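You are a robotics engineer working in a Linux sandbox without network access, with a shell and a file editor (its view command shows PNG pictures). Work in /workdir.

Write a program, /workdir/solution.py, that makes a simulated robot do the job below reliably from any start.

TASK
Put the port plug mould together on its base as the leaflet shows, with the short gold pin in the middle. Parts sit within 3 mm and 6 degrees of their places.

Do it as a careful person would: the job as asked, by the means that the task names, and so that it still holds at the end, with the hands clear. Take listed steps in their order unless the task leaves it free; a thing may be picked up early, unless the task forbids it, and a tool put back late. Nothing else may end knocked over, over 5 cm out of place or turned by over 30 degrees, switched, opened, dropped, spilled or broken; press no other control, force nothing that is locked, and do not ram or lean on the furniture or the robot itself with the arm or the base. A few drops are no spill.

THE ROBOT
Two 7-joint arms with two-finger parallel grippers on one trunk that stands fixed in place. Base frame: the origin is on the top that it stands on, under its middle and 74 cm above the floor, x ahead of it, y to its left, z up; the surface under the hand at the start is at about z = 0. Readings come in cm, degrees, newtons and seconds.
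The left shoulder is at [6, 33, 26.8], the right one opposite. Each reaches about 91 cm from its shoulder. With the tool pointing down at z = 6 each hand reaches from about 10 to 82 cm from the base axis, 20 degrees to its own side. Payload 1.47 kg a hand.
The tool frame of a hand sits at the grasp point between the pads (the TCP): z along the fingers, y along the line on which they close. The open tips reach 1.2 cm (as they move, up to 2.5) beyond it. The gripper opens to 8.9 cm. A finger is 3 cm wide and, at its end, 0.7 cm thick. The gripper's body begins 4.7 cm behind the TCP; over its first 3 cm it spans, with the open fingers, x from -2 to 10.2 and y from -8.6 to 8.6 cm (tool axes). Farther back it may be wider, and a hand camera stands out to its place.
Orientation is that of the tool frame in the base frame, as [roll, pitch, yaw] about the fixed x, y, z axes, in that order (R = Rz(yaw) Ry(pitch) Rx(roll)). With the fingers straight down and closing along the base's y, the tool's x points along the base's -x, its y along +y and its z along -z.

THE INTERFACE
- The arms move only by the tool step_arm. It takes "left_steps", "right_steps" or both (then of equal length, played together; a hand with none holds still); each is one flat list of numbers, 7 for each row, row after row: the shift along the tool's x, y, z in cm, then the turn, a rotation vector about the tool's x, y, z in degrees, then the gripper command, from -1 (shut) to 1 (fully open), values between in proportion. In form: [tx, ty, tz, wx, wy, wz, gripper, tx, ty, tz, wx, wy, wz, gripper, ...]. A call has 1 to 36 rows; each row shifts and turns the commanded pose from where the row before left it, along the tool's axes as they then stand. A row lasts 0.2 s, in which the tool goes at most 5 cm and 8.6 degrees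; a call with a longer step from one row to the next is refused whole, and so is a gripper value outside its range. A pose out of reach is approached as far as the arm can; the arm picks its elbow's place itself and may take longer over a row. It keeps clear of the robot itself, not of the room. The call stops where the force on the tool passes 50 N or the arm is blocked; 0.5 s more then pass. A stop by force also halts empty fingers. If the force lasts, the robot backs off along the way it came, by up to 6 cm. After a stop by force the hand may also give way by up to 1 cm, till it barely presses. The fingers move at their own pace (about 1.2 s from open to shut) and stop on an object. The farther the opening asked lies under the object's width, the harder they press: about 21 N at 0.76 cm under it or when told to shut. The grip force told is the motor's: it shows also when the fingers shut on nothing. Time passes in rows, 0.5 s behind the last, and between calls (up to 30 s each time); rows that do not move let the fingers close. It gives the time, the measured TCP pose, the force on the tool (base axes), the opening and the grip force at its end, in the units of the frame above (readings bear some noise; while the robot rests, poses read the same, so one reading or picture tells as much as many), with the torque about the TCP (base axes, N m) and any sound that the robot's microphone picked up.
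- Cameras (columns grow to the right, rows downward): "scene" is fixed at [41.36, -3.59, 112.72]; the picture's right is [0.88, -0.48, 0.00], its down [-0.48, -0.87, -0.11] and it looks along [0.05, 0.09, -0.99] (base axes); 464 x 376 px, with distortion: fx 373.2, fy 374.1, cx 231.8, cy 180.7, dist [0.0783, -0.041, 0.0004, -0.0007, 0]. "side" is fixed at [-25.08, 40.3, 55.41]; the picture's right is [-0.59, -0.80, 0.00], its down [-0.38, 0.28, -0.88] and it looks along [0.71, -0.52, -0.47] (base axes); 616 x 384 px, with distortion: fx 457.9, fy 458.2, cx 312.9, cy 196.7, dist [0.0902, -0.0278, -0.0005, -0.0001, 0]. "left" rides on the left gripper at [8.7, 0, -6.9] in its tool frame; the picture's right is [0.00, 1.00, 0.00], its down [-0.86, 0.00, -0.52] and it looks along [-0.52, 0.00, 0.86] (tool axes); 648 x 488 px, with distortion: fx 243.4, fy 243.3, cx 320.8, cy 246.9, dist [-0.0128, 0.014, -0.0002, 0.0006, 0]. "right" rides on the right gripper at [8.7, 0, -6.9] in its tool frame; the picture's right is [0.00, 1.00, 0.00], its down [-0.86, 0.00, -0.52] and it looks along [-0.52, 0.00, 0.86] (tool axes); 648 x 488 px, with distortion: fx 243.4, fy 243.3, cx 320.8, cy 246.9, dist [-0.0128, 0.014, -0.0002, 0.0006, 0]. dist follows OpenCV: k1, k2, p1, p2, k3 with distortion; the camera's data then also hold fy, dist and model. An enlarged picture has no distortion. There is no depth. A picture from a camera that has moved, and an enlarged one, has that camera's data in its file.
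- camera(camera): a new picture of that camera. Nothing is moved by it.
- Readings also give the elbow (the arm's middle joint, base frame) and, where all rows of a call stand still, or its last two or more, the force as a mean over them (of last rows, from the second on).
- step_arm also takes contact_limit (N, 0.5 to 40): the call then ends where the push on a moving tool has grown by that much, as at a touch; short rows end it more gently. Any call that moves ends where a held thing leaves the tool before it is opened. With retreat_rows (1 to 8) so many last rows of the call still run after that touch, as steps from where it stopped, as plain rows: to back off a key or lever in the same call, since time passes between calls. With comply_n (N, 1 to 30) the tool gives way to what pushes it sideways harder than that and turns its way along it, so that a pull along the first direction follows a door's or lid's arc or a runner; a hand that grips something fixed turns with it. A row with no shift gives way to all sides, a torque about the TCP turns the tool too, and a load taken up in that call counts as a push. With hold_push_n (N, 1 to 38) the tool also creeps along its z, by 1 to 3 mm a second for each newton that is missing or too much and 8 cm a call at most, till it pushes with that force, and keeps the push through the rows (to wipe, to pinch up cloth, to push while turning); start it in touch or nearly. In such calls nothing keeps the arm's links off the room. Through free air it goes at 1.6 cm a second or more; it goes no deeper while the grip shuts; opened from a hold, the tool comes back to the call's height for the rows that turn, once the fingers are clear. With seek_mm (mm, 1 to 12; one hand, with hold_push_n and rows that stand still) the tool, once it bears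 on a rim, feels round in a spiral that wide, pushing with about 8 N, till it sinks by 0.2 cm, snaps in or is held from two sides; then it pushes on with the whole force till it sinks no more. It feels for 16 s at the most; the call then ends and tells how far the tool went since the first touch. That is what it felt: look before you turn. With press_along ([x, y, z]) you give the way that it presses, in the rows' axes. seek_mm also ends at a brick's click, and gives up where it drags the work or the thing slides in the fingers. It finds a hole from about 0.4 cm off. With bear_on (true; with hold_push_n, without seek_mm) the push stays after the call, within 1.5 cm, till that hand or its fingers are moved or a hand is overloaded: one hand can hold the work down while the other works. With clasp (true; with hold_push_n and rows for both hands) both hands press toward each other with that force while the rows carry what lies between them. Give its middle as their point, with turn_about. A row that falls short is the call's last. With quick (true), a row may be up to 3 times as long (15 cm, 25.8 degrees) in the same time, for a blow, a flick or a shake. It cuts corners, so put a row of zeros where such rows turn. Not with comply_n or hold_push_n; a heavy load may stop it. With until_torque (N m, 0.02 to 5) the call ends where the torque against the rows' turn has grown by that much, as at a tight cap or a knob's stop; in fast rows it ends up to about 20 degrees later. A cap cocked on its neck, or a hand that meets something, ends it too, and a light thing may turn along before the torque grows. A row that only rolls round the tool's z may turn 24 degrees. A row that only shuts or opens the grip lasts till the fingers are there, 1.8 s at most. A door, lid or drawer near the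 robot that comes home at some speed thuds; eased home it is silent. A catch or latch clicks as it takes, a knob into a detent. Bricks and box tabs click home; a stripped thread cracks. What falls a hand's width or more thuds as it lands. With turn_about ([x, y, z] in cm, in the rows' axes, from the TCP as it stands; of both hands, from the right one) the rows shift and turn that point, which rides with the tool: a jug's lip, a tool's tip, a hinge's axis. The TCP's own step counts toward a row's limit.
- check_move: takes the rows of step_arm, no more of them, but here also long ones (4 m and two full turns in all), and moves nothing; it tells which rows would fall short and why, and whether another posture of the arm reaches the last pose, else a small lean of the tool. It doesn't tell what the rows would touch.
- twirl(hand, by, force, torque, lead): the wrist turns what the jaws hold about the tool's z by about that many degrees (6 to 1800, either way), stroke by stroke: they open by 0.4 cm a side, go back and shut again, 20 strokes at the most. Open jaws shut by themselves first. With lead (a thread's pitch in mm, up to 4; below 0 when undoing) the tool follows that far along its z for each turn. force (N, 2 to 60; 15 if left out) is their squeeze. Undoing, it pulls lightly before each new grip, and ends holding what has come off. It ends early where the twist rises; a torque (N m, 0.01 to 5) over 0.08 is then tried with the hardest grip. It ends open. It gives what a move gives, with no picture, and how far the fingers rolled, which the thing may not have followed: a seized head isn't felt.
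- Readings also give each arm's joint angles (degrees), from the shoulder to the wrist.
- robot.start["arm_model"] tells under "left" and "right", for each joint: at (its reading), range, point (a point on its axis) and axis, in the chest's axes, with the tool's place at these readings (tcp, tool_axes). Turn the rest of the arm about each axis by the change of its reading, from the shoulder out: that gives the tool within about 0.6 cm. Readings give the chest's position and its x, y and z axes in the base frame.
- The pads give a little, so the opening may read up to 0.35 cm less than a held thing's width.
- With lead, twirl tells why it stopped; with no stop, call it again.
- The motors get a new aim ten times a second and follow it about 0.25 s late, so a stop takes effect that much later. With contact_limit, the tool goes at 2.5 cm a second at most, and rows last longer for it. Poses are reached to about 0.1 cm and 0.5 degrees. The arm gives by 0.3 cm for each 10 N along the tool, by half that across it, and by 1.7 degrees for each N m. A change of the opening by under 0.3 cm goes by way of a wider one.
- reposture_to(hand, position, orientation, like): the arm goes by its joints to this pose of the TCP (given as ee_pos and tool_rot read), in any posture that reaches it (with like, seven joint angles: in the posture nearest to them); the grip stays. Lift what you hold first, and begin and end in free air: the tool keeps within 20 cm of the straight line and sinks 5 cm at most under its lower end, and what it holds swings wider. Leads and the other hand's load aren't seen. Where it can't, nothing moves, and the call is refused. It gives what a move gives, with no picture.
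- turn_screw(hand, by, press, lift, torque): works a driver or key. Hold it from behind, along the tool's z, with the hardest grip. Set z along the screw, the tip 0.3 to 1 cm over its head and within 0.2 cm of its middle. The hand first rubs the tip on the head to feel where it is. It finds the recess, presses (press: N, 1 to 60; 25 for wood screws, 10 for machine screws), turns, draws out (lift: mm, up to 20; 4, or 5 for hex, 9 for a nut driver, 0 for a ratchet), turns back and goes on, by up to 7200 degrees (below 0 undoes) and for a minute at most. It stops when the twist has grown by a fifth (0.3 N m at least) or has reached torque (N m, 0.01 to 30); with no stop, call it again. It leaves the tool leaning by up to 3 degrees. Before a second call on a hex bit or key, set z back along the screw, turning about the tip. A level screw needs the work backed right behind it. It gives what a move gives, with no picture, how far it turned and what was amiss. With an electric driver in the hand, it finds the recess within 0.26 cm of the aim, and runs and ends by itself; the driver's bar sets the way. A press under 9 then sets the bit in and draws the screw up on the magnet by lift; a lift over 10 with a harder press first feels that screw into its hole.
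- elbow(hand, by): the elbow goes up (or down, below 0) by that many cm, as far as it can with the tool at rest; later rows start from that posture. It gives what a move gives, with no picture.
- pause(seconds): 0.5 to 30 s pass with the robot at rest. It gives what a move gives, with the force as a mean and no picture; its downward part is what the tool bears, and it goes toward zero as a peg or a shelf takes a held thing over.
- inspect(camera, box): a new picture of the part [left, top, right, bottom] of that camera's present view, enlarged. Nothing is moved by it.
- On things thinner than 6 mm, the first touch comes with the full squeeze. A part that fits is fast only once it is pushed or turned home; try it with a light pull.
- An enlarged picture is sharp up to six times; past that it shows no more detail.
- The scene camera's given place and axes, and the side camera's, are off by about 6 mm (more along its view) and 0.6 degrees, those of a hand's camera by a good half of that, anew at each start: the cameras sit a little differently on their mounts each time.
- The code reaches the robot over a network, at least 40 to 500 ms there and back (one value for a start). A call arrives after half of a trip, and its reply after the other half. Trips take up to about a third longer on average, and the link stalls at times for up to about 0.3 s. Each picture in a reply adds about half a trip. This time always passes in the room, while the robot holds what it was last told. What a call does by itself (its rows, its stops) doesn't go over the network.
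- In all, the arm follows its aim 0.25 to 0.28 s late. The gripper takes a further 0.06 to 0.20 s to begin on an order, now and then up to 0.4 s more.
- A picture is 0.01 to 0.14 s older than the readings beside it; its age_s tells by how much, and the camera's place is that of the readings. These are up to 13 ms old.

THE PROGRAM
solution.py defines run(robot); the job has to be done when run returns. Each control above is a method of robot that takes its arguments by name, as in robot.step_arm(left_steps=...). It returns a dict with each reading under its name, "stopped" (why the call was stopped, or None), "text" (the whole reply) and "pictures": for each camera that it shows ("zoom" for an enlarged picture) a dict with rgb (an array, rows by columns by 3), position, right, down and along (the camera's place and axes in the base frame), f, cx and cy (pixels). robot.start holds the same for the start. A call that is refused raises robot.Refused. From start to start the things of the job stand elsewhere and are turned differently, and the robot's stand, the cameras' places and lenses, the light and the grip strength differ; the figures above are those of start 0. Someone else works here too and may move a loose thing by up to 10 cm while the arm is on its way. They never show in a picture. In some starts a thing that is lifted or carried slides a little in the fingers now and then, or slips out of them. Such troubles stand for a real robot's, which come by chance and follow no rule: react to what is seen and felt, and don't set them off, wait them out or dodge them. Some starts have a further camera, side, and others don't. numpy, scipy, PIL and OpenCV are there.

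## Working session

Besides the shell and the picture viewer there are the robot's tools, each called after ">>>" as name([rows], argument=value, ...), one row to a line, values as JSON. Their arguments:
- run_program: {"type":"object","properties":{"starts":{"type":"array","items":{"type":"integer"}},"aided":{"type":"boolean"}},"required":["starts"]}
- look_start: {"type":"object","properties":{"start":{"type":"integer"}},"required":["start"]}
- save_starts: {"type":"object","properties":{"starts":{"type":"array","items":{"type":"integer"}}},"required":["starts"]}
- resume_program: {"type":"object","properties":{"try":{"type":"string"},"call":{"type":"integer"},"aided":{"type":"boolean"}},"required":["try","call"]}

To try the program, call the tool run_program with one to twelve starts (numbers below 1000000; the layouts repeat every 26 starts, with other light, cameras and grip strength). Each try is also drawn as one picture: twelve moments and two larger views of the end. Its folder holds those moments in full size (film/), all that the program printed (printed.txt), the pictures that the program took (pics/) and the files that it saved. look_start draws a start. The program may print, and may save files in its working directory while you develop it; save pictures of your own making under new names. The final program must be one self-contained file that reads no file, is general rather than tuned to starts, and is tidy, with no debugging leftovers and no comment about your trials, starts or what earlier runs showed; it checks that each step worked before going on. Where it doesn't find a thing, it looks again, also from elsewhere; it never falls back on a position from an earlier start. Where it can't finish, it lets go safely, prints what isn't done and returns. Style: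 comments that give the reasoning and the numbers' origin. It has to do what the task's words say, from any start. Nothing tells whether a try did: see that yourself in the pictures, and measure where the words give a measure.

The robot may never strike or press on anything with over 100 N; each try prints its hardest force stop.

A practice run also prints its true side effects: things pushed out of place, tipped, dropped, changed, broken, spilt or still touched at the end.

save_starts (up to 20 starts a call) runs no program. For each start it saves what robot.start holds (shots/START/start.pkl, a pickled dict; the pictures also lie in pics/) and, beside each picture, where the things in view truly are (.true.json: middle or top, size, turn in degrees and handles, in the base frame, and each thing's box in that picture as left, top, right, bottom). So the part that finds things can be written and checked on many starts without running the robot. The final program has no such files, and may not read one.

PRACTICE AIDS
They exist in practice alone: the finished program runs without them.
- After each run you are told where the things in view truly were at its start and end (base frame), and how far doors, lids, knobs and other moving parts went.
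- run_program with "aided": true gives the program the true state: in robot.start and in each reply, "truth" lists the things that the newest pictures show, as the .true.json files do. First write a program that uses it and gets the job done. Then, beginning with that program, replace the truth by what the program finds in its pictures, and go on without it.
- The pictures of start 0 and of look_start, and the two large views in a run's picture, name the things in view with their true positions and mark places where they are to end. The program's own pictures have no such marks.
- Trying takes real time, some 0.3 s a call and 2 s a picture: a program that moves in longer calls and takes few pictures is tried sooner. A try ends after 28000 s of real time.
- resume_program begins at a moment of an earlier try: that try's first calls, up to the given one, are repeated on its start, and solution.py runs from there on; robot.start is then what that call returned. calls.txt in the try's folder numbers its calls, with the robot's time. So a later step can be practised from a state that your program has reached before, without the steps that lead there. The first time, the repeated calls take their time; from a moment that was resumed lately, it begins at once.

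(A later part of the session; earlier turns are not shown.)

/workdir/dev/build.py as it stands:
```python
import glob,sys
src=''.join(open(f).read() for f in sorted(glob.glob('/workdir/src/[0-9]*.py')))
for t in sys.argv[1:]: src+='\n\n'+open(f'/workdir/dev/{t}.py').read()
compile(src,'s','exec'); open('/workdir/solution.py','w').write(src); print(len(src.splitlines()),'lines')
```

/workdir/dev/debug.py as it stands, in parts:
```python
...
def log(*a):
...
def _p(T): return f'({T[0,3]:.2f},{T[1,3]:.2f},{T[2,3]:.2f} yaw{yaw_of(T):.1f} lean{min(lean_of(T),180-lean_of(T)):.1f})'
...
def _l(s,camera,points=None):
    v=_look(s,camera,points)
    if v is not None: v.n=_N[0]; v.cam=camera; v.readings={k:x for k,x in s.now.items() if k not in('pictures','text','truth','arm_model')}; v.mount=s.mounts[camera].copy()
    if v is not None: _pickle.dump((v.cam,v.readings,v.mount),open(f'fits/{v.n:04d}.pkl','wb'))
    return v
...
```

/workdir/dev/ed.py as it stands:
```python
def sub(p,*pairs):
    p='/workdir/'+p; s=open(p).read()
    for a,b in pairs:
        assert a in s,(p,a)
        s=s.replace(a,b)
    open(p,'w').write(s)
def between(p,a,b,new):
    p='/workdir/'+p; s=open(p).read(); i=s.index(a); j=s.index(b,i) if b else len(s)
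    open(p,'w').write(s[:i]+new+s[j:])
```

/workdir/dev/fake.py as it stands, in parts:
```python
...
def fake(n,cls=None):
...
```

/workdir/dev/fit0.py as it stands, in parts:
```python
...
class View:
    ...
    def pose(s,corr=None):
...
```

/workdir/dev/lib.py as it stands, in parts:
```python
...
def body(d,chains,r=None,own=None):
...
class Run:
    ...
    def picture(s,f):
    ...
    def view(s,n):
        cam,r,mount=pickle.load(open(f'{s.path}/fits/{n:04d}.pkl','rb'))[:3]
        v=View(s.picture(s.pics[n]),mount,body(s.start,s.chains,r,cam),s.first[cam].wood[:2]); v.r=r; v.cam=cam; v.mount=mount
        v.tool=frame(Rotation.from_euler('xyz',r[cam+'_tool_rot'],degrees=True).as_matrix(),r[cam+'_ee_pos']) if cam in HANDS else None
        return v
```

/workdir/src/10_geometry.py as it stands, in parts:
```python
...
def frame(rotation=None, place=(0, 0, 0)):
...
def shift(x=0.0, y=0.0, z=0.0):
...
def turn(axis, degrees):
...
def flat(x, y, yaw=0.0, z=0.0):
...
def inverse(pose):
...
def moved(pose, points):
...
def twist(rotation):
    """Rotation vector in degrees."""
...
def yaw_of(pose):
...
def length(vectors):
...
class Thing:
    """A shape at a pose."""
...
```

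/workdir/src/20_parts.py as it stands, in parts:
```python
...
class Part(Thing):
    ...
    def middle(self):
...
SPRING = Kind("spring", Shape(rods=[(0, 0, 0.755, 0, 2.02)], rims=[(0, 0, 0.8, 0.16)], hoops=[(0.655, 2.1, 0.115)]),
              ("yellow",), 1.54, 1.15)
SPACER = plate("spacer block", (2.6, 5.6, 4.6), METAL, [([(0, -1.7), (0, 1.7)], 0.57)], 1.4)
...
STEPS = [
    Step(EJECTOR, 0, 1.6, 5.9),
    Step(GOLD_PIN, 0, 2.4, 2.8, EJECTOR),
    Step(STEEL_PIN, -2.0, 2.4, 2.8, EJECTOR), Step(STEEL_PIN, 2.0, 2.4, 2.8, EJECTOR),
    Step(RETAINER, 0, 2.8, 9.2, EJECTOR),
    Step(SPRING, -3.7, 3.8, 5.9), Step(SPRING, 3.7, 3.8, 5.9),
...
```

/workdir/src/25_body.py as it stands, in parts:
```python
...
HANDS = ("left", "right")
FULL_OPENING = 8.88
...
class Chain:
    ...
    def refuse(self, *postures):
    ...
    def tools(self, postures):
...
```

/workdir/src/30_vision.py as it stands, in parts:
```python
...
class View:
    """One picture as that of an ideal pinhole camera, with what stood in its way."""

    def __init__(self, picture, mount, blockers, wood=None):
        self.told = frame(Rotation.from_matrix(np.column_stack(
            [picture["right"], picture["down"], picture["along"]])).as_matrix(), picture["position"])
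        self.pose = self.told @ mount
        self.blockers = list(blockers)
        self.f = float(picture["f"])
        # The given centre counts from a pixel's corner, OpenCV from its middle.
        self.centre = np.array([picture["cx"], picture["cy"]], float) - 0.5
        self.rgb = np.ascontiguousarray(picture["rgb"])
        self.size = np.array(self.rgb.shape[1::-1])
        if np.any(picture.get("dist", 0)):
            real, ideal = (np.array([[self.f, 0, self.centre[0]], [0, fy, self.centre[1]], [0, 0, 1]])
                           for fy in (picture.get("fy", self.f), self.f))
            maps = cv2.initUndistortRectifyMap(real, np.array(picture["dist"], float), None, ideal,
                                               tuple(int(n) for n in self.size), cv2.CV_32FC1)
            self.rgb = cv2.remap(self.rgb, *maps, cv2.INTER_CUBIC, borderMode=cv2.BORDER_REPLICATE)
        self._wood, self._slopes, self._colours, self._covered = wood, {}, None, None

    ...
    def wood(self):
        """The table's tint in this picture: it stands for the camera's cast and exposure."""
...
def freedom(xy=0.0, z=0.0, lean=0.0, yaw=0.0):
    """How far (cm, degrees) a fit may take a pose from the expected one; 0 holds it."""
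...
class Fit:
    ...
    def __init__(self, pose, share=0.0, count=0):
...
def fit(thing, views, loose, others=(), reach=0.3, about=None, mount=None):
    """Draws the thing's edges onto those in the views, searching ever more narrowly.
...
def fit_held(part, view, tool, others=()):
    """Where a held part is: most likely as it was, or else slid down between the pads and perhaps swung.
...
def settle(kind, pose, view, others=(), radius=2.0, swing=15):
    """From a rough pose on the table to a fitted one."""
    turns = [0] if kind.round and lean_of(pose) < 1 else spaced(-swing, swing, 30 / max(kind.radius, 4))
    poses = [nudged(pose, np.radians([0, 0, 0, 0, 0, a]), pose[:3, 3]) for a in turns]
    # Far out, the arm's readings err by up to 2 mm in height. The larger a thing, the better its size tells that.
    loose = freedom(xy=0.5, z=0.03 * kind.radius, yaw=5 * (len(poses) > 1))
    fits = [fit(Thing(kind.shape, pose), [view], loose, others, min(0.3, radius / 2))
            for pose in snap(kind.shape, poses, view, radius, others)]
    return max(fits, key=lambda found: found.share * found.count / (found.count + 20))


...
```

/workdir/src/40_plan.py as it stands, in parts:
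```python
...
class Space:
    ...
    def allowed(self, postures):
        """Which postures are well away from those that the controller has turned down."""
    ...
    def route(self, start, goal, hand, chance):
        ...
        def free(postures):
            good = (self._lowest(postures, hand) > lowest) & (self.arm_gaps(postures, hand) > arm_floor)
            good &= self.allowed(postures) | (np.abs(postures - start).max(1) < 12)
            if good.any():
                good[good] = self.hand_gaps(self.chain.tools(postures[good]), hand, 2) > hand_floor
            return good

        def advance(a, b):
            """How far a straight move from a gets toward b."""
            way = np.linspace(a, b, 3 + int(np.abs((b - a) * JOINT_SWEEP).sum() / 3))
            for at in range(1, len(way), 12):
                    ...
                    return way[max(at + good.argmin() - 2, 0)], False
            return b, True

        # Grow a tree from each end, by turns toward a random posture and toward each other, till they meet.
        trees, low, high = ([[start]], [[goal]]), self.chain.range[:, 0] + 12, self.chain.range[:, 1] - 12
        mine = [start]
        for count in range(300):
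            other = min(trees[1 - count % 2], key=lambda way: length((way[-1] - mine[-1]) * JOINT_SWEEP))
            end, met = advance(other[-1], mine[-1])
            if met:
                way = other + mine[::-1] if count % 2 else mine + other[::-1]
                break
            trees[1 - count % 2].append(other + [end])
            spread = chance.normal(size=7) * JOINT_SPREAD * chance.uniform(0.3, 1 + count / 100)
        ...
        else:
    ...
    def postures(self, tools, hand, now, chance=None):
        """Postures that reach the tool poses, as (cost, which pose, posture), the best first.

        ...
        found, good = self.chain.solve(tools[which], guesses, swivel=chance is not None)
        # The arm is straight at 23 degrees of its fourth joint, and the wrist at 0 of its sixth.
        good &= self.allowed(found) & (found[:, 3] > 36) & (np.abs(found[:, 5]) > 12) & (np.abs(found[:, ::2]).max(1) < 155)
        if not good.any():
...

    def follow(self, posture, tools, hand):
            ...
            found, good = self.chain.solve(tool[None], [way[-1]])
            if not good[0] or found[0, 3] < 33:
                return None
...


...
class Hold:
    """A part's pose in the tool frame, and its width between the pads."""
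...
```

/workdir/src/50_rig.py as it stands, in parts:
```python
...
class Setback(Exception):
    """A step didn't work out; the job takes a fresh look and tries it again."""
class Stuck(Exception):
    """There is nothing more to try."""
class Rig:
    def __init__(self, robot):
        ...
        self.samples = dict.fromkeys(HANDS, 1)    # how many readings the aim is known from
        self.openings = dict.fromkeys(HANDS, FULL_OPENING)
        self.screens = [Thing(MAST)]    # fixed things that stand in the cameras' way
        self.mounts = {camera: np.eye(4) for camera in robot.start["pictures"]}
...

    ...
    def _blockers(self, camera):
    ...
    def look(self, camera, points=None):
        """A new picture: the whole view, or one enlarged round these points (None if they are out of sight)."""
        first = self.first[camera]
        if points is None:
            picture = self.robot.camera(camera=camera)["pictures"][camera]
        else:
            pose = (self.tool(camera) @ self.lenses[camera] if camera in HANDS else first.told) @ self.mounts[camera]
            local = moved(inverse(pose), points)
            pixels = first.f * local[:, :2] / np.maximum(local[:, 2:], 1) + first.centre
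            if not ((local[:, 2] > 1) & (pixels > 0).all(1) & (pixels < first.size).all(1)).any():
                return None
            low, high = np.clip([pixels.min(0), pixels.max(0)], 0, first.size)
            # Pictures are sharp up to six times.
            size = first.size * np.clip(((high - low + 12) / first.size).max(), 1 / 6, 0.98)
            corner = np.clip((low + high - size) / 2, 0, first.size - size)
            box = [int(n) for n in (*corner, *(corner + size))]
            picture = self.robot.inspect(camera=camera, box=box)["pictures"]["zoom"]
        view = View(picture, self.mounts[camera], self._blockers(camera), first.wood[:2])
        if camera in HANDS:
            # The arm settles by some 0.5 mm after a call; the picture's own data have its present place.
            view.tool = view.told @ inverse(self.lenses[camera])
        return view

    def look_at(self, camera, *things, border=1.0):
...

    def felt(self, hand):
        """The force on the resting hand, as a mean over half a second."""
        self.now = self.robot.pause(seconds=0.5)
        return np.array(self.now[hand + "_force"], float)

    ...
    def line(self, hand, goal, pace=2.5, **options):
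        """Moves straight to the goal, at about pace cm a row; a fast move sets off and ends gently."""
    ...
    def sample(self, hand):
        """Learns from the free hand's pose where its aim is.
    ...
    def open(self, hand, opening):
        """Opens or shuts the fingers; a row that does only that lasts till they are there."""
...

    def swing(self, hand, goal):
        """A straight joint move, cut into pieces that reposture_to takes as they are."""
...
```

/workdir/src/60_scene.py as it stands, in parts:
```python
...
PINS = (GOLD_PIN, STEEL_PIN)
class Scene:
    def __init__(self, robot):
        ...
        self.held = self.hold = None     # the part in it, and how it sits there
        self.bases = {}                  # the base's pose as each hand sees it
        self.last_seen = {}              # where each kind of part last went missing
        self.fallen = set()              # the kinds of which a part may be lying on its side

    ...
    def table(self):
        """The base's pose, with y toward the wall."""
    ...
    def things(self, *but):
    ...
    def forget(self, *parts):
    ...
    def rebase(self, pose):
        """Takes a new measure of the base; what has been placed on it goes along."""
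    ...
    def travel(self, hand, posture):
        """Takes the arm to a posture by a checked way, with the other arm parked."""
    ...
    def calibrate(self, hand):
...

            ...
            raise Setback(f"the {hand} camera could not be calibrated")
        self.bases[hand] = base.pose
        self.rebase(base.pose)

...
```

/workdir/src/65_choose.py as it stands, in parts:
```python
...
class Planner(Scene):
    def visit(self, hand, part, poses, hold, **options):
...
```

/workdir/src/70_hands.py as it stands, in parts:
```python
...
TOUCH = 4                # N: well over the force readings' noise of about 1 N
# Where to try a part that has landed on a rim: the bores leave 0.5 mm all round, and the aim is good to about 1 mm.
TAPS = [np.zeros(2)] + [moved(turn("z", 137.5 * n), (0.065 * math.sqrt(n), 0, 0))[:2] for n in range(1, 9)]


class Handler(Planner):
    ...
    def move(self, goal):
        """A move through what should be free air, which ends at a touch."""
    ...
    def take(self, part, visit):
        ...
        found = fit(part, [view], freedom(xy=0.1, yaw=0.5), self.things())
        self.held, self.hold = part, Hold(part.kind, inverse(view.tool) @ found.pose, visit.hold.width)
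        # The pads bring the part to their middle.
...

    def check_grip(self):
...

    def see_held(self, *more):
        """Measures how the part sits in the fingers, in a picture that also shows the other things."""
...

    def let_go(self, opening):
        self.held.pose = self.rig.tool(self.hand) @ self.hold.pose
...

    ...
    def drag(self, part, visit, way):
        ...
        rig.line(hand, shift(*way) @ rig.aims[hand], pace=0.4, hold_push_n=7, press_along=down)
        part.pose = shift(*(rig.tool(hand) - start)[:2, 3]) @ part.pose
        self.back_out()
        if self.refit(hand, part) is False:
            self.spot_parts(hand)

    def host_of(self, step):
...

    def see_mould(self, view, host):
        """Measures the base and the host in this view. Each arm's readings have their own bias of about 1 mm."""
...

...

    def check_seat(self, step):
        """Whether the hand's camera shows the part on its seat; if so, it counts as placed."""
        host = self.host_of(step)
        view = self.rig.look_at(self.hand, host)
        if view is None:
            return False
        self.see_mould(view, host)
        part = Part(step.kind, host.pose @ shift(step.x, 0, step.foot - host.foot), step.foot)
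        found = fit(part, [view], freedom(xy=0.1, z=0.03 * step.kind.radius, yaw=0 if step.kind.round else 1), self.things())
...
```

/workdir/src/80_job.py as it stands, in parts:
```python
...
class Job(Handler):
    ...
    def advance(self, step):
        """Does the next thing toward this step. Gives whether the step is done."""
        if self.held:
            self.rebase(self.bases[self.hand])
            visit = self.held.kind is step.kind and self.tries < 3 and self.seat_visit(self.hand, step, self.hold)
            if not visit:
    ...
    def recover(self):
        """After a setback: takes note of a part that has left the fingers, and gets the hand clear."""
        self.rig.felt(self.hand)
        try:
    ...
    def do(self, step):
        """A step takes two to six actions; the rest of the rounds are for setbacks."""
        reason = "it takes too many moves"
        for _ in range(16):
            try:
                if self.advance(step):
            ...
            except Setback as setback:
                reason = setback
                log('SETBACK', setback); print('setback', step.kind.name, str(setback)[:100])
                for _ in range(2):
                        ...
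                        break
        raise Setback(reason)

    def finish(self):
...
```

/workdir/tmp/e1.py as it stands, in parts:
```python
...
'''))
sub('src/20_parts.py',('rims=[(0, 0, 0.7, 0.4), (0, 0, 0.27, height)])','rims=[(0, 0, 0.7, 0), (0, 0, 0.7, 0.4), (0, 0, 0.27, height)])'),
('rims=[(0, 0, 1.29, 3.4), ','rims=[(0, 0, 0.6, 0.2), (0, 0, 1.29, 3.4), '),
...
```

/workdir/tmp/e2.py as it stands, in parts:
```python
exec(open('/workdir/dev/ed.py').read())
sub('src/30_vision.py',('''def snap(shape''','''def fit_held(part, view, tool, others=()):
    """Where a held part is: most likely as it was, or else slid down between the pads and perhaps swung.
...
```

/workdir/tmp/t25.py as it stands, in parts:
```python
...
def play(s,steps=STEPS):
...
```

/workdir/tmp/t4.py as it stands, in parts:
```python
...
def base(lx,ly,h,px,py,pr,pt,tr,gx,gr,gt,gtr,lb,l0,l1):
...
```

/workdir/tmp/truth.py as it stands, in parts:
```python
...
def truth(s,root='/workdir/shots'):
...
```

```bash
cd /workdir; grep -v "\] fit" runs/014_start10/log.txt | grep -A22 -m1 "gripped" | cut -c1-330; echo; grep -v "\] fit" runs/014_start0/log.txt | grep -E "^\[(8[4-9]|9[0-9]|10[0-3]) " | cut -c1-330; grep -h REFUSED runs/01[1-4]*/log.txt | cut -c1-250 | sed 's/^\[[^]]*\]//' | sort | uniq -c
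```

```text
[71 t97 c11] gripped ejector plate 5.59 27.2 [-0.01  0.    0.01]
[72 t99 c11] rows r n5  (77.98,-22.13,4.69 yaw130.7 lean15.0) off [ 0.02  0.08 -0.02] [-0.   -0.03 -0.03] F [0.7, 0.7, -0.8] w 5.59 q [  12   61   -1   57  -15   56 -111] 
[73 t102 c11] rows r n8  (77.95,-22.21,17.30 yaw130.7 lean15.0) off [-0.01 -0.    0.11] [-0.   -0.03 -0.03] F [1.0, -0.4, -1.9] w 5.59 q [  12   55    0   47  -14   72 -115] 
[74 t102 c11] hold [ 0.02 -0.02  0.  ] [ 0.01  0.01 -0.04] 1.00 
[75 t102 c11] REFUSED reposture_to it found no way there; nothing moved
[75 t102 c11] swing r x1 (77.95,-22.21,17.30 yaw130.7 lean15.0) off [-0.01 -0.    0.11] q [  12   55    0   47  -14   72 -115] dq [ 11  26  -1  31  -8  20 -59] F [1.0, -0.4, -1.9] w 5.59 it found no way there; nothing moved
[75 t102 c11] SETBACK it found no way there; nothing moved
[77 t104 c11] REFUSED reposture_to it found no way there; nothing moved
[77 t104 c11] swing r x1 (77.95,-22.23,17.27 yaw130.7 lean15.0) off [-0.01 -0.02  0.08] q [  12   55    0   47  -14   72 -114] dq [ -23   25  -13  -21  -14  -10 -115] F [-0.9, 0.1, -2.0] w 5.59 it found no way there; nothing moved
[77 t104 c11] SETBACK it found no way there; nothing moved
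[79 t106 c11] REFUSED reposture_to it found no way there; nothing moved
[79 t106 c11] swing r x1 (77.95,-22.23,17.27 yaw130.7 lean15.0) off [-0.01 -0.02  0.08] q [  12   55    0   47  -14   72 -114] dq [  -9   33   26   -8  -34  -17 -178] F [0.1, 0.3, -0.6] w 5.59 it found no way there; nothing moved
[79 t106 c11] SETBACK it found no way there; nothing moved
[81 t111 c12] swing r x1 (57.40,5.78,16.80 yaw85.0 lean9.4) off [ 0.02  0.02 -0.01] q [ 39  46   0  58  -6  83 -45] dq [ 0  0  0 -1  0  0  0] F [-0.5, -0.8, -1.8] w 5.59 
[82 t113 c12] swing r x1 (41.46,14.55,17.18 yaw60.0 lean15.2) off [-0.07 -0.01 -0.04] q [54 42  0 65 -1 89 -6] dq [0 0 0 0 0 0 0] F [-0.1, 0.1, -1.5] w 5.59 
[83 t113 c12] hold [ 0.01 -0.   -0.  ] [ 0.  0. -0.] 1.00 
[87 t122 c12] rows r n8 {'contact_limit': 4} (41.59,14.51,4.92 yaw60.1 lean15.1) off [ 0.06 -0.04  0.18] [0.07 0.2  0.14] F [0.8, -0.3, -1.4] w 5.59 q [53 48  0 74 -2 73 -6] 
[88 t122 c12] hold [ 0. -0. -0.] [0. 0. 0.] 1.00 
[89 t124 c12] rows r n1 {'contact_limit': 4} (41.45,14.54,3.20 yaw60.1 lean15.2) off [-0.08 -0.01 -0.03] [-0.01  0.25  0.14] F [-0.7, 0.1, -1.0] w 5.59 q [54 50  0 75 -2 71 -5] 
[90 t126 c12] rows r n7 {'contact_limit': 4} (41.61,14.58,2.70 yaw60.0 lean15.0) off [0.1  0.03 0.48] [ 0.07 -0.07  0.06] F [-0.1, -0.5, -0.5] w 5.59 q [54 50  0 74 -2 70 -5] stopped in row 6 (right hand): the force on the tool changed by as much as was asked; the commanded pose now l
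[91 t128 c12] rows r n1  (41.62,14.60,2.73 yaw60.0 lean15.0) off [0.11 0.05 0.03] [ 0.07 -0.07  0.06] F [0.9, 1.3, -0.2] w 7.08 q [54 50  0 74 -2 70 -5] 
[92 t130 c12] rows r n5  (41.59,14.55,4.70 yaw60.0 lean15.0) off [ 0.08  0.   -0.04] [ 0.07 -0.07  0.06] F [-0.4, 0.0, -0.5] w 7.08 q [53 48  1 74 -2 72 -5] 
[93 t132 c12] rows r n8  (41.72,14.66,17.19 yaw60.0 lean15.0) off [ 0.1   0.06 -0.04] [-0.  0.  0.] F [-0.1, 0.7, -0.9] w 7.08 q [53 42  1 64 -2 89 -6] 

[84 t85 c19] === MOVE ejector plate right (85.17,-6.72,-0.14 yaw88.6 lean0.0) tool (84.62,-7.02,4.09 yaw28.6 lean45.0) drag
[85 t89 c19] swing l x1 (45.15,22.47,59.15 yaw-15.1 lean10.1) off [-0.08 -0.01  0.04] q [  8   0   7  55   0 115   0] dq [-7  0  7  0  0  0  0] F [-0.5, -0.1, 0.3] w 7.1 
[86 t91 c19] rows r n1  (45.29,-22.48,59.13 yaw14.9 lean9.9) off [ 0.04 -0.01  0.02] [-0.03  0.1  -0.12] F [0.0, -0.1, 0.1] w 3.2 q [ 23   0  -8  54   0 115   0] 
[87 t94 c19] swing r x1 (84.66,-6.99,18.59 yaw28.8 lean44.9) off [0.04 0.03 0.  ] q [ 34  57 -29  62  59  29 -46] dq [ 0  0  1  0 -1  0  0] F [-0.1, -1.0, 0.1] w 3.2 
[91 t100 c20] rows r n9 {'contact_limit': 4} (84.38,-7.17,5.03 yaw28.7 lean44.9) off [-0.04 -0.02 -0.08] [-0.17  0.02  0.07] F [-1.0, -0.1, -0.8] w 3.2 q [ 29  68 -18  58  66  17 -57] 
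[93 t101 c20] rows r n1 {'contact_limit': 4} (84.48,-7.22,4.43 yaw28.8 lean44.9) off [ 0.05 -0.01  0.02] [-0.17  0.02  0.23] F [-1.2, -0.1, 0.1] w 3.2 q [ 29  70 -17  58  66  17 -57] 
[94 t103 c20] rows r n9 {'contact_limit': 4} (84.47,-7.25,4.03 yaw28.7 lean45.1) off [ 0.03 -0.04  0.81] [ 0.02 -0.13  0.16] F [-1.0, -0.5, 1.0] w 3.2 q [ 28  70 -16  57  66  16 -58] stopped in row 8 (right hand): the force on the tool changed by as much as was asked; the commanded pose now l
[95 t111 c20] rows r n35 {'hold_push_n': 7, 'press_along': [-0.7068608290855021, -0.0004950844511779628, 0.7073524745103693]} (70.86,-4.34,4.00 yaw28.5 lean45.7) off [ 0.13  0.04 -0.03] [ 0.31 -0.65 -0.04] F [2.9, -0.5, 7.4] w 3.17 q [  31   49   -2   85  119    0 -117] 
[96 t112 c20] rows r n3  (70.50,-4.36,4.43 yaw28.3 lean45.0) off [-0.36 -0.02 -0.68] [-0.15  0.72  0.01] F [0.2, -0.4, 0.6] w 3.21 q [  29   48    1   86  115   -2 -115] the hand fell short
[96 t112 c20] SETBACK the hand fell short
[98 t114 c20] rows r n2  (70.55,-4.38,5.17 yaw28.2 lean45.0) off [ 0.05 -0.02  0.06] [-0.  -0.  -0.1] F [0.5, 0.2, 1.2] w 3.21 q [  28   47    3   87  113   -2 -113] 
[99 t116 c20] rows r n9  (84.40,-7.28,5.17 yaw28.3 lean45.0) off [-0.03 -0.07  0.06] [ 0.06  0.03 -0.05] F [0.7, 0.2, -0.2] w 3.21 q [ 27  68 -12  59  60  15 -55] 
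[100 t119 c20] rows r n9  (84.36,-7.23,18.53 yaw28.3 lean45.0) off [-0.07 -0.02 -0.08] [0.12 0.07 0.02] F [-0.5, 0.5, 0.2] w 3.21 q [ 32  55 -23  64  54  26 -44] 
[100 t119 c20] === MOVE ejector plate right (71.37,-4.00,0.03 yaw88.4 lean0.0) tool (71.37,-4.00,2.39 yaw88.4 lean0.0) seat
[101 t120 c20] rows r n1  (84.36,-7.24,18.54 yaw28.3 lean45.0) off [-0.07 -0.03 -0.07] [0.12 0.07 0.02] F [1.0, 0.2, -0.3] w 7.1 q [ 32  55 -23  64  54  26 -44] 
[102 t122 c20] swing r x1 (72.71,-26.83,85.52 yaw104.3 lean80.0) off [-0.19 -0.14  0.16] q [  8  25  -5  36  19  19 -80] dq [  2 -15   4  28  -2 -12  -5] F [0.0, -0.7, 0.6] w 7.1 
      4  REFUSED reposture_to it found no way there; nothing moved
```

```bash
cd /workdir; cat > tmp/e3.py <<'EOF'
exec(open('/workdir/dev/ed.py').read())
# ---- vision
sub('src/30_vision.py',('''    def __init__(self, picture, mount, blockers, wood=None):
        self.told = frame(Rotation.from_matrix(np.column_stack(
            [picture["right"], picture["down"], picture["along"]])).as_matrix(), picture["position"])
        self.pose = self.told @ mount
''','''    def __init__(self, picture, mount, blockers, wood=None, told=None):
        given = frame(Rotation.from_matrix(np.column_stack(
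            [picture["right"], picture["down"], picture["along"]])).as_matrix(), picture["position"])
        self.told = given if told is None else told
        self.pose = self.told @ mount    # the mount is how the camera really sits, off its told pose
'''))
# ---- rig
sub('src/50_rig.py',('''        self.openings = dict.fromkeys(HANDS, FULL_OPENING)
''','''        self.rested = robot.start    # the last reply that came from a pause
        self.openings = dict.fromkeys(HANDS, FULL_OPENING)
'''),
('''        first = self.first[camera]
        if points is None:
''','''        first = self.first[camera]
        if self.now is not self.rested:
            self.rest()
        # A picture's own data put a hand's camera up to 1.5 mm from where the readings do. The arm is
        # commanded by the readings, so those are what count.
        told = self.tool(camera) @ self.lenses[camera] if camera in HANDS else first.told
        if points is None:
'''),
('''            pose = (self.tool(camera) @ self.lenses[camera] if camera in HANDS else first.told) @ self.mounts[camera]
            local = moved(inverse(pose), points)
''','''            local = moved(inverse(told @ self.mounts[camera]), points)
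'''),
('''        view = View(picture, self.mounts[camera], self._blockers(camera), first.wood[:2])
        if camera in HANDS:
            # The arm settles by some 0.5 mm after a call; the picture's own data have its present place.
            view.tool = view.told @ inverse(self.lenses[camera])
        return view
''','''        return View(picture, self.mounts[camera], self._blockers(camera), first.wood[:2], told)
'''),
('''    def felt(self, hand):
        """The force on the resting hand, as a mean over half a second."""
        self.now = self.robot.pause(seconds=0.5)
        return''','''    def rest(self):
        """Lets the arm settle, and takes new readings."""
        self.now = self.rested = self.robot.pause(seconds=0.5)

    def felt(self, hand):
        """The force on the resting hand, as a mean over half a second."""
        self.rest()
        return'''))
between('src/50_rig.py','''    def swing(self''',None,'''    def swing(self, hand, goal, pieces=1):
        """A straight joint move, cut into pieces that reposture_to takes as they are. Gives why it stopped, or None."""
        chain, start = self.chains[hand], self.posture(hand)
        for count in range(pieces, 9):
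            places = chain.tools(np.linspace(start, goal, 8 * count + 1))[:, :3, 3]
            arcs = [places[8 * i:8 * i + 9] for i in range(count)]
            # It picks another way if the tool would stray 20 cm from the line or sink 5 cm under its lower end.
            if all(length(arc - np.linspace(arc[0], arc[-1], 9)).max() < 12
                   and arc[:, 2].min() > arc[::8, 2].min() - 3 for arc in arcs):
                break
        for posture in np.linspace(start, goal, count + 1)[1:]:
            tool = chain.tools(posture[None])[0]
            try:
                self.now = self.robot.reposture_to(
                    hand=hand, position=tool[:3, 3].tolist(), like=posture.tolist(),
                    orientation=Rotation.from_matrix(tool[:3, :3]).as_euler("xyz", degrees=True).tolist())
            except self.robot.Refused as refusal:
                if pieces == 1:
                    return self.swing(hand, goal, min(3 * count, 8))
                chain.refuse(posture)
                return str(refusal)
            if self.now["stopped"]:
                self.aims[hand], self.samples[hand] = self.tool(hand), 0
                return self.now["stopped"]
            self.aims[hand], self.samples[hand] = tool, 3
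        return None
''')
# ---- plan
sub('src/40_plan.py',('''            good &= self.allowed(postures) | (np.abs(postures - start).max(1) < 12)
''','''            good &= self.allowed(postures) & (postures[:, 3] > BENT) | (np.abs(postures - start).max(1) < 12)
'''),
('''        # Grow a tree from each end,''','''        # Mostly the straight way does, or one with the upper arm raised a little at its ends.
        for lift in np.outer((0, 5, 12, 22), (0, -1, 0, 0, 0, 0, 0)):
            way = [start, start + lift, goal + lift, goal]
            if all(advance(a, b)[1] for a, b in zip(way, way[1:])):
                return shortened(way)
        # Else grow a tree from each end,'''),
('''                way = other + mine[::-1] if count % 2 else mine + other[::-1]
                break
''','''                return shortened(other + mine[::-1] if count % 2 else mine + other[::-1])
'''),
('''        else:
            return None
        # Leave out every posture that the way can do without.
        route, at = [], 0
        while at < len(way) - 1:
            at = next(i for i in range(len(way) - 1, at, -1) if i == at + 1 or advance(way[at], way[i])[1])
            route.append(way[at])
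        return route
''','''        return None
'''),
('''            return b, True

''','''            return b, True

        def shortened(way):
            """The way without its start, and without every posture that it can do without."""
            kept, at = [], 0
            while at < len(way) - 1:
                at = next(i for i in range(len(way) - 1, at, -1) if i == at + 1 or advance(way[at], way[i])[1])
                kept.append(way[at])
            return kept

'''),
('''# Else grow a tree from each end, by turns toward a random posture and toward each other, till they meet.''','''# Else a tree grows from each end, by turns toward a random posture and toward the other, till they meet.'''),
('''        # The arm is straight at 23 degrees of its fourth joint, and the wrist at 0 of its sixth.
        good &= self.allowed(found) & (found[:, 3] > 36) &''','''        # The wrist is straight at 0 of its sixth joint.
        good &= self.allowed(found) & (found[:, 3] > BENT + 3) &'''),
('found[0, 3] < 33','found[0, 3] < BENT'),
('''in height

''','''in height
BENT = 33               # degrees of the fourth joint; at 23 the arm is straight and can't be steered

'''))
# ---- scene
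sub('src/60_scene.py',('''        self.bases = {}                  # the base's pose as each hand sees it
''',''),('''        self.bases[hand] = base.pose
''',''))
sub('src/80_job.py',('''            self.rebase(self.bases[self.hand])
''',''),('self.rig.felt(self.hand)','self.rig.rest()'),
('''        reason = "it takes too many moves"
        for _ in range(16):
''','''        reasons = ["it takes too many moves"]
        for _ in range(24):
'''),('''                reason = setback
''','''                reasons.append(str(setback))
'''),('''                        break
        raise Setback(reason)''','''                        break
                if reasons.count(reasons[-1]) > 5:
                    break
        raise Stuck(reasons[-1])'''))
sub('src/20_parts.py',('("yellow",), 1.54, 1.15)','("yellow",), 1.54, 1.6)'))
# ---- hands
sub('src/70_hands.py',('''        self.held, self.hold = part, Hold(part.kind, inverse(view.tool) @ found.pose, visit.hold.width)''','''        self.held, self.hold = part, Hold(part.kind, inverse(rig.tool(hand)) @ found.pose, visit.hold.width)'''),
('''        part.pose = shift(*(rig.tool(hand) - start)[:2, 3]) @ part.pose
''','''        part.pose = shift(*(rig.tool(hand) - start)[:2, 3]) @ part.pose
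        # The push has left the arm's own aim under the hand, and only a free hand shows where it is.
        rig.line(hand, shift(z=1.2) @ rig.aims[hand], pace=0.5)
        rig.sample(hand)
'''),
('''# Where to try a part that has landed on a rim: the bores leave 0.5 mm all round, and the aim is good to about 1 mm.
TAPS = [np.zeros(2)] + [moved(turn("z", 137.5 * n), (0.065 * math.sqrt(n), 0, 0))[:2] for n in range(1, 9)]
''','''# Where to try a part that has landed on a rim. The bores leave 0.5 mm all round, and the hand scatters by as much.
TAPS = [moved(turn("z", 137.5 * n), (0.04 * math.sqrt(n), 0, 0)) for n in range(14)]
'''))
between('src/70_hands.py','''    def see_held(self''','''    def let_go''','''    def see_held(self):
        """Measures how the part sits in the fingers."""
        self.check_grip()
        rig, part, hold = self.rig, self.held, self.hold
        view = rig.look_at(self.hand, Thing(part.shape, rig.tool(self.hand) @ hold.pose))
        tool = rig.tool(self.hand)
        part.pose = tool @ hold.pose
        found = fit_held(part, view, tool, self.things())
        log('hold', (inverse(tool) @ found.pose - hold.pose)[:3, 3], twist(inverse(tool) @ found.pose @ inverse(hold.pose)), f'{found.share:.2f}', 'SLID' if found.share < 0.55 or length((found.pose - part.pose)[:3, 3]) > 0.12 else '')
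        part.pose, hold.pose = found.pose, inverse(tool) @ found.pose

''')
between('src/70_hands.py','''    def see_mould(self''','''    def check_seat''','''    def see_mould(self, host):
        """Measures the base and the host anew, since each posture has its own small error. Gives the picture."""
        view = self.rig.look_at(self.hand, host)
        for thing in dict.fromkeys((self.base, host)) if view else ():
            others = self.things(thing) + [self.held] * bool(self.held)
            found = fit(thing, [view], freedom(xy=0.1, z=0.03, yaw=0.3), others)
            if found.share > 0.6 and found.count > 20:
                if thing is self.base:
                    self.rebase(found.pose)
                thing.pose = found.pose
        return view

    def line_up(self, step, visit):
        """The tool pose that has the held part on its seat, from new pictures of both."""
        host = self.host_of(step)
        self.see_held()
        self.see_mould(host)
        seat = moved(host.pose, (step.x, 0, step.foot - host.foot))
        # The visit says which way round; the planned ways are multiples of 30 degrees.
        yaw = yaw_of(host.pose) + 30 * round(yaw_of(inverse(self.table) @ visit.pose) / 30)
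        end = self.hold.tool(flat(*seat[:2], yaw, seat[2]))
        self.below = visit, end
        return end

    def seat(self, step, visit):
        """Lines the held part up over its seat, from high up and again from nearby, and sets it there."""
        planned = self.hold.tool(visit.pose)
        self.travel(self.hand, visit.posture)
        for rise in (1.2, 0.3):
            end = self.line_up(step, visit)
            # A part that has only slid down leaves the fingers more room; one that has swung doesn't.
            if length((end - planned)[:2, 3]) > 0.5:
                raise Setback(f"the {step.kind.name} has swung, so the fingers' way must be checked again")
            self.move(shift(z=step.entry - step.foot + rise) @ end)
        self.push_home(step, visit, end)
        self.let_go(visit.opening)

    def push_home(self, step, visit, end):
        """Lowers the part till it bears on its seat. Where it catches, it is lifted a little and tried again."""
        rig, hand, part = self.rig, self.hand, self.held
        tare, depth, loose_pin = rig.felt(hand), step.entry - step.foot, step.kind in PINS
        aim, left = end, depth
        for attempt, tap in enumerate(TAPS, 1):
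            # Near the entry it may meet a rim, so the push is light; farther in it only rubs.
            entering = left > depth - 0.3
            stop = rig.line(hand, shift(z=max(depth - 0.5, -0.25) if entering else -0.25) @ aim,
                            pace=0.2 if entering else 0.5, contact_limit=TOUCH if loose_pin else 7 if entering else 12)
            push = rig.felt(hand) - tare
            self.check_grip()
            off = (rig.tool(hand) - end)[:3, 3]
            left = off[2]
            log('lowered', part.kind.name, _p(inverse(self.table) @ rig.tool(hand) @ self.hold.pose), 'off', off[:2], f'left {left:.2f} of {depth:.1f}', bool(stop), push)
            # A pin's head sinks 0.4 cm only; no other part can catch within 0.8 cm of its seat.
            if left < (0.18 if loose_pin else 0.35) and (loose_pin or not entering):
                return
            if loose_pin and stop and left < depth + 0.3:
                self.correct_depth(left - depth)
            if stop and left > depth - 0.3 and (attempt % 3 == 1 or loose_pin):
                rig.line(hand, shift(z=0.3) @ rig.aims[hand])
                aim = end = self.line_up(step, visit)
                left = depth
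                aim = shift(*tap) @ end
                rig.line(hand, shift(z=depth + 0.3) @ aim)
                continue
            sideways = length(push[:2])
            if sideways > 1.5:
                # A taper or a bore pushes it toward the middle.
                aim = shift(*off[:2] + 0.04 * push[:2] / sideways) @ end
            elif left <= depth - 0.3:
                aim = shift(*off[:2] + 0.5 * tap[:2] * bool(stop)) @ end
            else:
                aim = shift(*tap) @ end
            if stop or left > depth - 0.3:
                rig.line(hand, shift(z=left + 0.3) @ aim)
        raise Setback(f"the {part.kind.name} doesn't go home")

    def correct_depth(self, lower):
        """Touch has shown the held part to hang lower than thought: it is that much farther along the line of sight."""
        foot = self.hold.pose[:3, 3]
        sight = foot - (self.rig.lenses[self.hand] @ self.rig.mounts[self.hand])[:3, 3]
        self.hold.pose = shift(*sight * lower / -(sight @ self.hold.pose[:3, 2])) @ self.hold.pose

''')
sub('src/70_hands.py',('''        view = self.rig.look_at(self.hand, host)
        if view is None:
            return False
        self.see_mould(view, host)
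''','''        view = self.see_mould(host)
        if view is None:
            return False
'''))
EOF
python3 tmp/e3.py; python3 dev/build.py debug; sed -n '/def check_seat/,$p' src/70_hands.py; cat dev/fake.py | head -60
```

```text
2078 lines
    def check_seat(self, step):
        """Whether the hand's camera shows the part on its seat; if so, it counts as placed."""
        host = self.host_of(step)
        view = self.see_mould(host)
        if view is None:
            return False
        part = Part(step.kind, host.pose @ shift(step.x, 0, step.foot - host.foot), step.foot)
        found = fit(part, [view], freedom(xy=0.1, z=0.03 * step.kind.radius, yaw=0 if step.kind.round else 1), self.things())
        log('seated', part.kind.name, (inverse(part.pose) @ found.pose)[:3, 3], found.share, found.count, colour_share(Part(part.kind, found.pose), view, self.things()))
        if found.share < 0.55 or length(found.pose[:3, 3] - part.pose[:3, 3]) > 0.25:
            return False
        part.pose = found.pose
        self.placed.append(part)
        return True
exec(open('/workdir/dev/lib.py').read())
B=pickle.load(open('/workdir/tmp/bases.pkl','rb')); Lf=pickle.load(open('/workdir/tmp/leaf.pkl','rb'))
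class FakeRobot:
    def __init__(s,n): s.start=pickle.load(open(f'/workdir/shots/{n}/start.pkl','rb'))
def fake(n,cls=None):
    s=(cls or Planner)(FakeRobot(n))
    s.base.pose=B[n] if (inverse(B[n])@Lf[n])[1,3]>0 else B[n]@turn('z',180)
    lp=flat(*Lf[n][:2,3],yaw_of(Lf[n])); s.room=[Thing(LEAFLET,lp@LEAFLET_STANCE),Thing(LEAFLET_FOOT,lp),Thing(MAST)]
    s.loose=true_parts(truth(n)); pins=[p for p in s.loose if p.kind in PINS]; P=np.array([p.pose[:2,3] for p in pins])
    for p in pins: p.foot=2.6
    g=[p for p in pins if p.kind is GOLD_PIN][0]; o=[p for p in pins if p is not g]
    d=o[0].pose[:2,3]-g.pose[:2,3]; d/=length(d); V=s.rig.first.values()
    cands=[Part(RACK,flat(*(P.mean(0)+k*d),math.degrees(math.atan2(d[1],d[0])))) for k in (-2.25,-.75,.75,2.25)]
    cands=[c for c in cands if all(min(length(moved(c.pose,(x,0,0))[:2]-p) for x,_ in RACK_HOLES)<0.5 for p in P)]
    rack=max(cands,key=lambda c:sum(np.nansum(v.coloured(moved(c.pose,grid([-8,-7,7,8],[-1.5,1.5],[4])),('white','grey'))-.5) for v in V))
    s.loose.append(rack); s.bases={h:s.table for h in HANDS}
    for h in HANDS: put(s,h,PARKED)
    return s
def put(s,h,q):
    T=s.rig.chains[h].tools(q[None])[0]; s.rig.now=dict(s.rig.now); s.rig.now[h+'_joint angles']=q; s.rig.now[h+'_ee_pos']=T[:3,3]; s.rig.now[h+'_tool_rot']=Rotation.from_matrix(T[:3,:3]).as_euler('xyz',degrees=True)
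def tilt_of(v): return round(180-lean_of(v.hold.tool(v.pose)))
```

```bash
cd /workdir; cat > tmp/e4.py <<'EOF'
exec(open('/workdir/dev/ed.py').read())
between('src/70_hands.py','''    def seat(self''','''    def correct_depth''','''    def seat(self, step, visit):
        """Lines the held part up over its seat, from high up and again from nearby, and sets it there."""
        planned = moved(self.hold.tool(visit.pose), (0, 0, -10))
        self.travel(self.hand, visit.posture)
        for rise in (1.2, 0.3):
            end = self.line_up(step, visit)
            # A part that has only slid down leaves the hand more room; one that has swung shifts the hand's body.
            if length((moved(end, (0, 0, -10)) - planned)[:2]) > 0.6:
                raise Setback(f"the {step.kind.name} has swung, so the hand's way must be checked again")
            self.move(shift(z=step.entry - step.foot + rise) @ end)
        self.push_home(step, visit, end)
        self.let_go(visit.opening)

    def push_home(self, step, visit, end):
        """Lowers the part till it bears on its seat. Where it catches, it is lifted a little and tried again."""
        rig, hand = self.rig, self.hand
        tare, depth, is_pin = rig.felt(hand), step.entry - step.foot, step.kind in PINS

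        def lower(aim, height, pace, limit):
            """Gives how high over its seat the part stays, and the aim that a push from the side asks for, if any."""
            stop = rig.line(hand, shift(z=height) @ aim, pace=pace, contact_limit=limit)
            push = (rig.felt(hand) - tare)[:2]
            self.check_grip()
            off = (rig.tool(hand) - end)[:3, 3]
            log('lowered', step.kind.name, _p(inverse(self.table) @ rig.tool(hand) @ self.hold.pose), 'off', off[:2], f'left {off[2]:.2f} of {depth:.1f}', bool(stop), rig.now[hand + '_force'] - tare)
            return off[2], [shift(*off[:2] + 0.04 * push / length(push)) @ end] if length(push) > 1.5 else []

        # At the entry it may meet a rim or a loose pin's tip, so the push is light.
        aim = end
        for tap in TAPS:
            left, asked = lower(aim, max(depth - 0.5, -0.25), 0.2, TOUCH if is_pin else 7)
            if left < depth - 0.22:
                break
            if is_pin and 0 < left - depth < 0.3:
                self.correct_depth(left - depth)
            rig.line(hand, shift(z=0.3) @ rig.aims[hand])
            end = self.line_up(step, visit)
            aim = next(iter(asked), shift(*tap) @ end)
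            rig.line(hand, shift(z=depth + 0.3) @ aim)
        else:
            raise Setback(f"the {step.kind.name} doesn't go in")
        # A pin's head is home by now. Other parts only rub from here on, or catch 0.8 cm or more over their seats.
        aim = next(iter(asked), aim)
        for tap in TAPS[1:9]:
            if is_pin:
                return
            left, asked = lower(aim, -0.25, 0.5, 12)
            if left < 0.35:
                return
            rig.line(hand, shift(z=0.3) @ rig.aims[hand])
            aim = next(iter(asked), shift(*tap) @ end)
            rig.line(hand, shift(z=left + 0.3) @ aim)
        raise Setback(f"the {step.kind.name} doesn't go home")

''')
sub('dev/lib.py',('''        v=View(s.picture(s.pics[n]),mount,body(s.start,s.chains,r,cam),s.first[cam].wood[:2]); v.r=r''','''        d=pickle.load(open(f'{s.path}/fits/{n:04d}.pkl','rb'))
        v=View(s.picture(s.pics[n]),mount,body(s.start,s.chains,r,cam),s.first[cam].wood[:2],d[3] if len(d)>3 else None); v.r=r'''))
sub('dev/debug.py',('(v.cam,v.readings,v.mount)','(v.cam,v.readings,v.mount,v.told)'))
sub('dev/fake.py',('; s.bases={h:s.table for h in HANDS}',''))
EOF
python3 tmp/e4.py; python3 dev/build.py debug; python3 -m pyflakes solution.py 2>/dev/null | head; cat tmp/t25.py | head -50
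```

```text
2080 lines
exec(open('/workdir/dev/fake.py').read())
def play(s,steps=STEPS):
    txt=''
    for step in steps:
        if not [p for p in s.loose if p.kind is step.kind]: txt+=f' [no {step.kind.name}]'
        else:
          for k in range(6):
            t1=time.time()
            try: m=s.choose(step)
            except Setback: part=[p for p in s.loose if p.kind is step.kind][0]; s.forget(part); txt+=f' <{step.kind.name}({part.pose[0,3]:.0f},{part.pose[1,3]:.0f},{wrapped(yaw_of(part.pose),180):.0f}) NONE>'; break
            part,up=m.part,m.up; h=up.hand; what='drag' if m.way is not None else 'put' if m.down else 'seat'
            if what!='seat' or tilt_of(up)>15: txt+=f' <{what} {part.kind.name}({part.pose[0,3]:.0f},{part.pose[1,3]:.0f}) {h[0]} t{tilt_of(up)} {time.time()-t1:.0f}s>'
            if s.hand and h!=s.hand:
                if s.space(s.hand).route(s.rig.posture(s.hand),PARKED,gripper(8.8),s.chance) is None: txt+=' NOPARK'
                put(s,s.hand,PARKED)
            s.hand=h; t1=time.time()
            r1=s.space(h).route(s.rig.posture(h),up.posture,gripper(up.opening),s.chance); put(s,h,up.posture); r2=[]
            if what=='drag': part.pose=shift(*m.way)@part.pose
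            else:
                s.forget(part); down=m.down or s.seat_visit(h,step,up.hold)
                r2=s.space(h).route(up.posture,down.posture,up.hold.laden(gripper(up.hold.width)),s.chance); put(s,h,down.posture)
                if m.down: s.loose.append(Part(part.kind,down.pose))
            if r1 is None or r2 is None: txt+=f' NOROUTE {step.kind.name} {r1 is None} {r2 is None}'
            elif len(r1)+len(r2)>5 or time.time()-t1>3: txt+=f' route {step.kind.name} {len(r1)} {len(r2)} {time.time()-t1:.0f}s'
            if what=='seat': break
        s.placed.append(Part(step.kind,s.table@shift(step.x,0,step.foot),step.foot))
    return txt
if __name__=='__main__':
  for n in map(int,sys.argv[1:]):
    t=time.time(); print(n,play(fake(n)),round(time.time()-t),flush=True)
```

```bash
cd /workdir; export OMP_NUM_THREADS=1; (timeout 500 python3 tmp/t25.py 10 9 > tmp/o1.txt 2>&1 &) ; timeout 500 python3 tmp/t25.py 0 20; sleep 5; cat tmp/o1.txt
```

```text
0  <put cover plate(69,-4) l t15 4s> <drag ejector plate(85,-7) r t45 2s> 16
20  <seat spacer block(11,-20) l t30 4s> 15
10  <put retainer plate(82,7) l t30 1s> 11
```

```bash
cd /workdir; sleep 45; cat tmp/o1.txt; ps aux | grep t25 | head -3
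```

```text
10  <put retainer plate(82,7) l t30 1s> 11
agent     4876  0.0  0.0   7696  3224 ?        S    07:18   0:00 timeout 500 python3 tmp/t25.py 10 9
agent     4923  0.0  0.0   4320  2656 ?        S    07:20   0:00 grep t25
```

```bash
cd /workdir; sleep 60; cat tmp/o1.txt; python3 - <<'EOF'
import sys; sys.path.insert(0,'/workdir/tmp')
from truth import truth
for n in (5,9,18,24):
    print(n,[(t['name'],t['centre'][:2]) for t in truth(n) if abs(t['centre'][0])<16 and abs(t['centre'][1])<16])
EOF
```

```text
10  <put retainer plate(82,7) l t30 1s> 11
5 [('locating ring', [11.4, 13.9]), ('return spring', [15.2, -11.0]), ('return spring', [4.4, -6.7])]
9 [('core insert', [4.6, 13.1]), ('return spring', [7.4, 2.6]), ('return spring', [3.3, -6.8])]
18 [('core insert', [6.2, -4.1]), ('spacer block', [2.7, -13.4])]
24 [('return spring', [-7.8, 6.4]), ('sprue bush', [10.0, -2.5])]
```

```bash
cd /workdir; export OMP_NUM_THREADS=1; cat tmp/o1.txt; pkill -f t25.py; cat > tmp/t37.py <<'EOF'
__name__='x'; exec(open('/workdir/tmp/t25.py').read())
SPRING.bite=float(sys.argv[1])
for n in (9,5,24):
    s=fake(n); t=time.time()
    for st in STEPS[:5]:
        s.forget([p for p in s.loose if p.kind is st.kind][0]); s.placed.append(Part(st.kind,s.table@shift(st.x,0,st.foot),st.foot))
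    print(n,play(s,STEPS[5:7]),round(time.time()-t),flush=True)
EOF
timeout 280 python3 tmp/t37.py 1.15 > tmp/o2.txt 2>&1 & timeout 280 python3 tmp/t37.py 1.6; wait; cat tmp/o2.txt
```

```text
10  <put retainer plate(82,7) l t30 1s> 11
9  <put ejector plate(80,1) l t30 0s> <put spring(7,3) r t30 11s> <put spacer block(12,-20) l t30 11s> <drag locating ring(4,-21) l t25 118s> <seat locating ring(9,-18) l t30 10s> 192
9  <put spring(7,3) r t30 9s> 32
5  2
24  <put spring(-8,6) l t30 8s> 16
9  <seat spring(7,3) l t32 3s> 7
5  2
24  <seat spring(-8,6) l t32 5s> route spring 3 3 3s 14
```

```bash
cd /workdir; sed -i 's/("yellow",), 1.54, 1.6)/("yellow",), 1.54, 1.15)/' src/20_parts.py; python3 dev/build.py debug
```

```text
2080 lines
```

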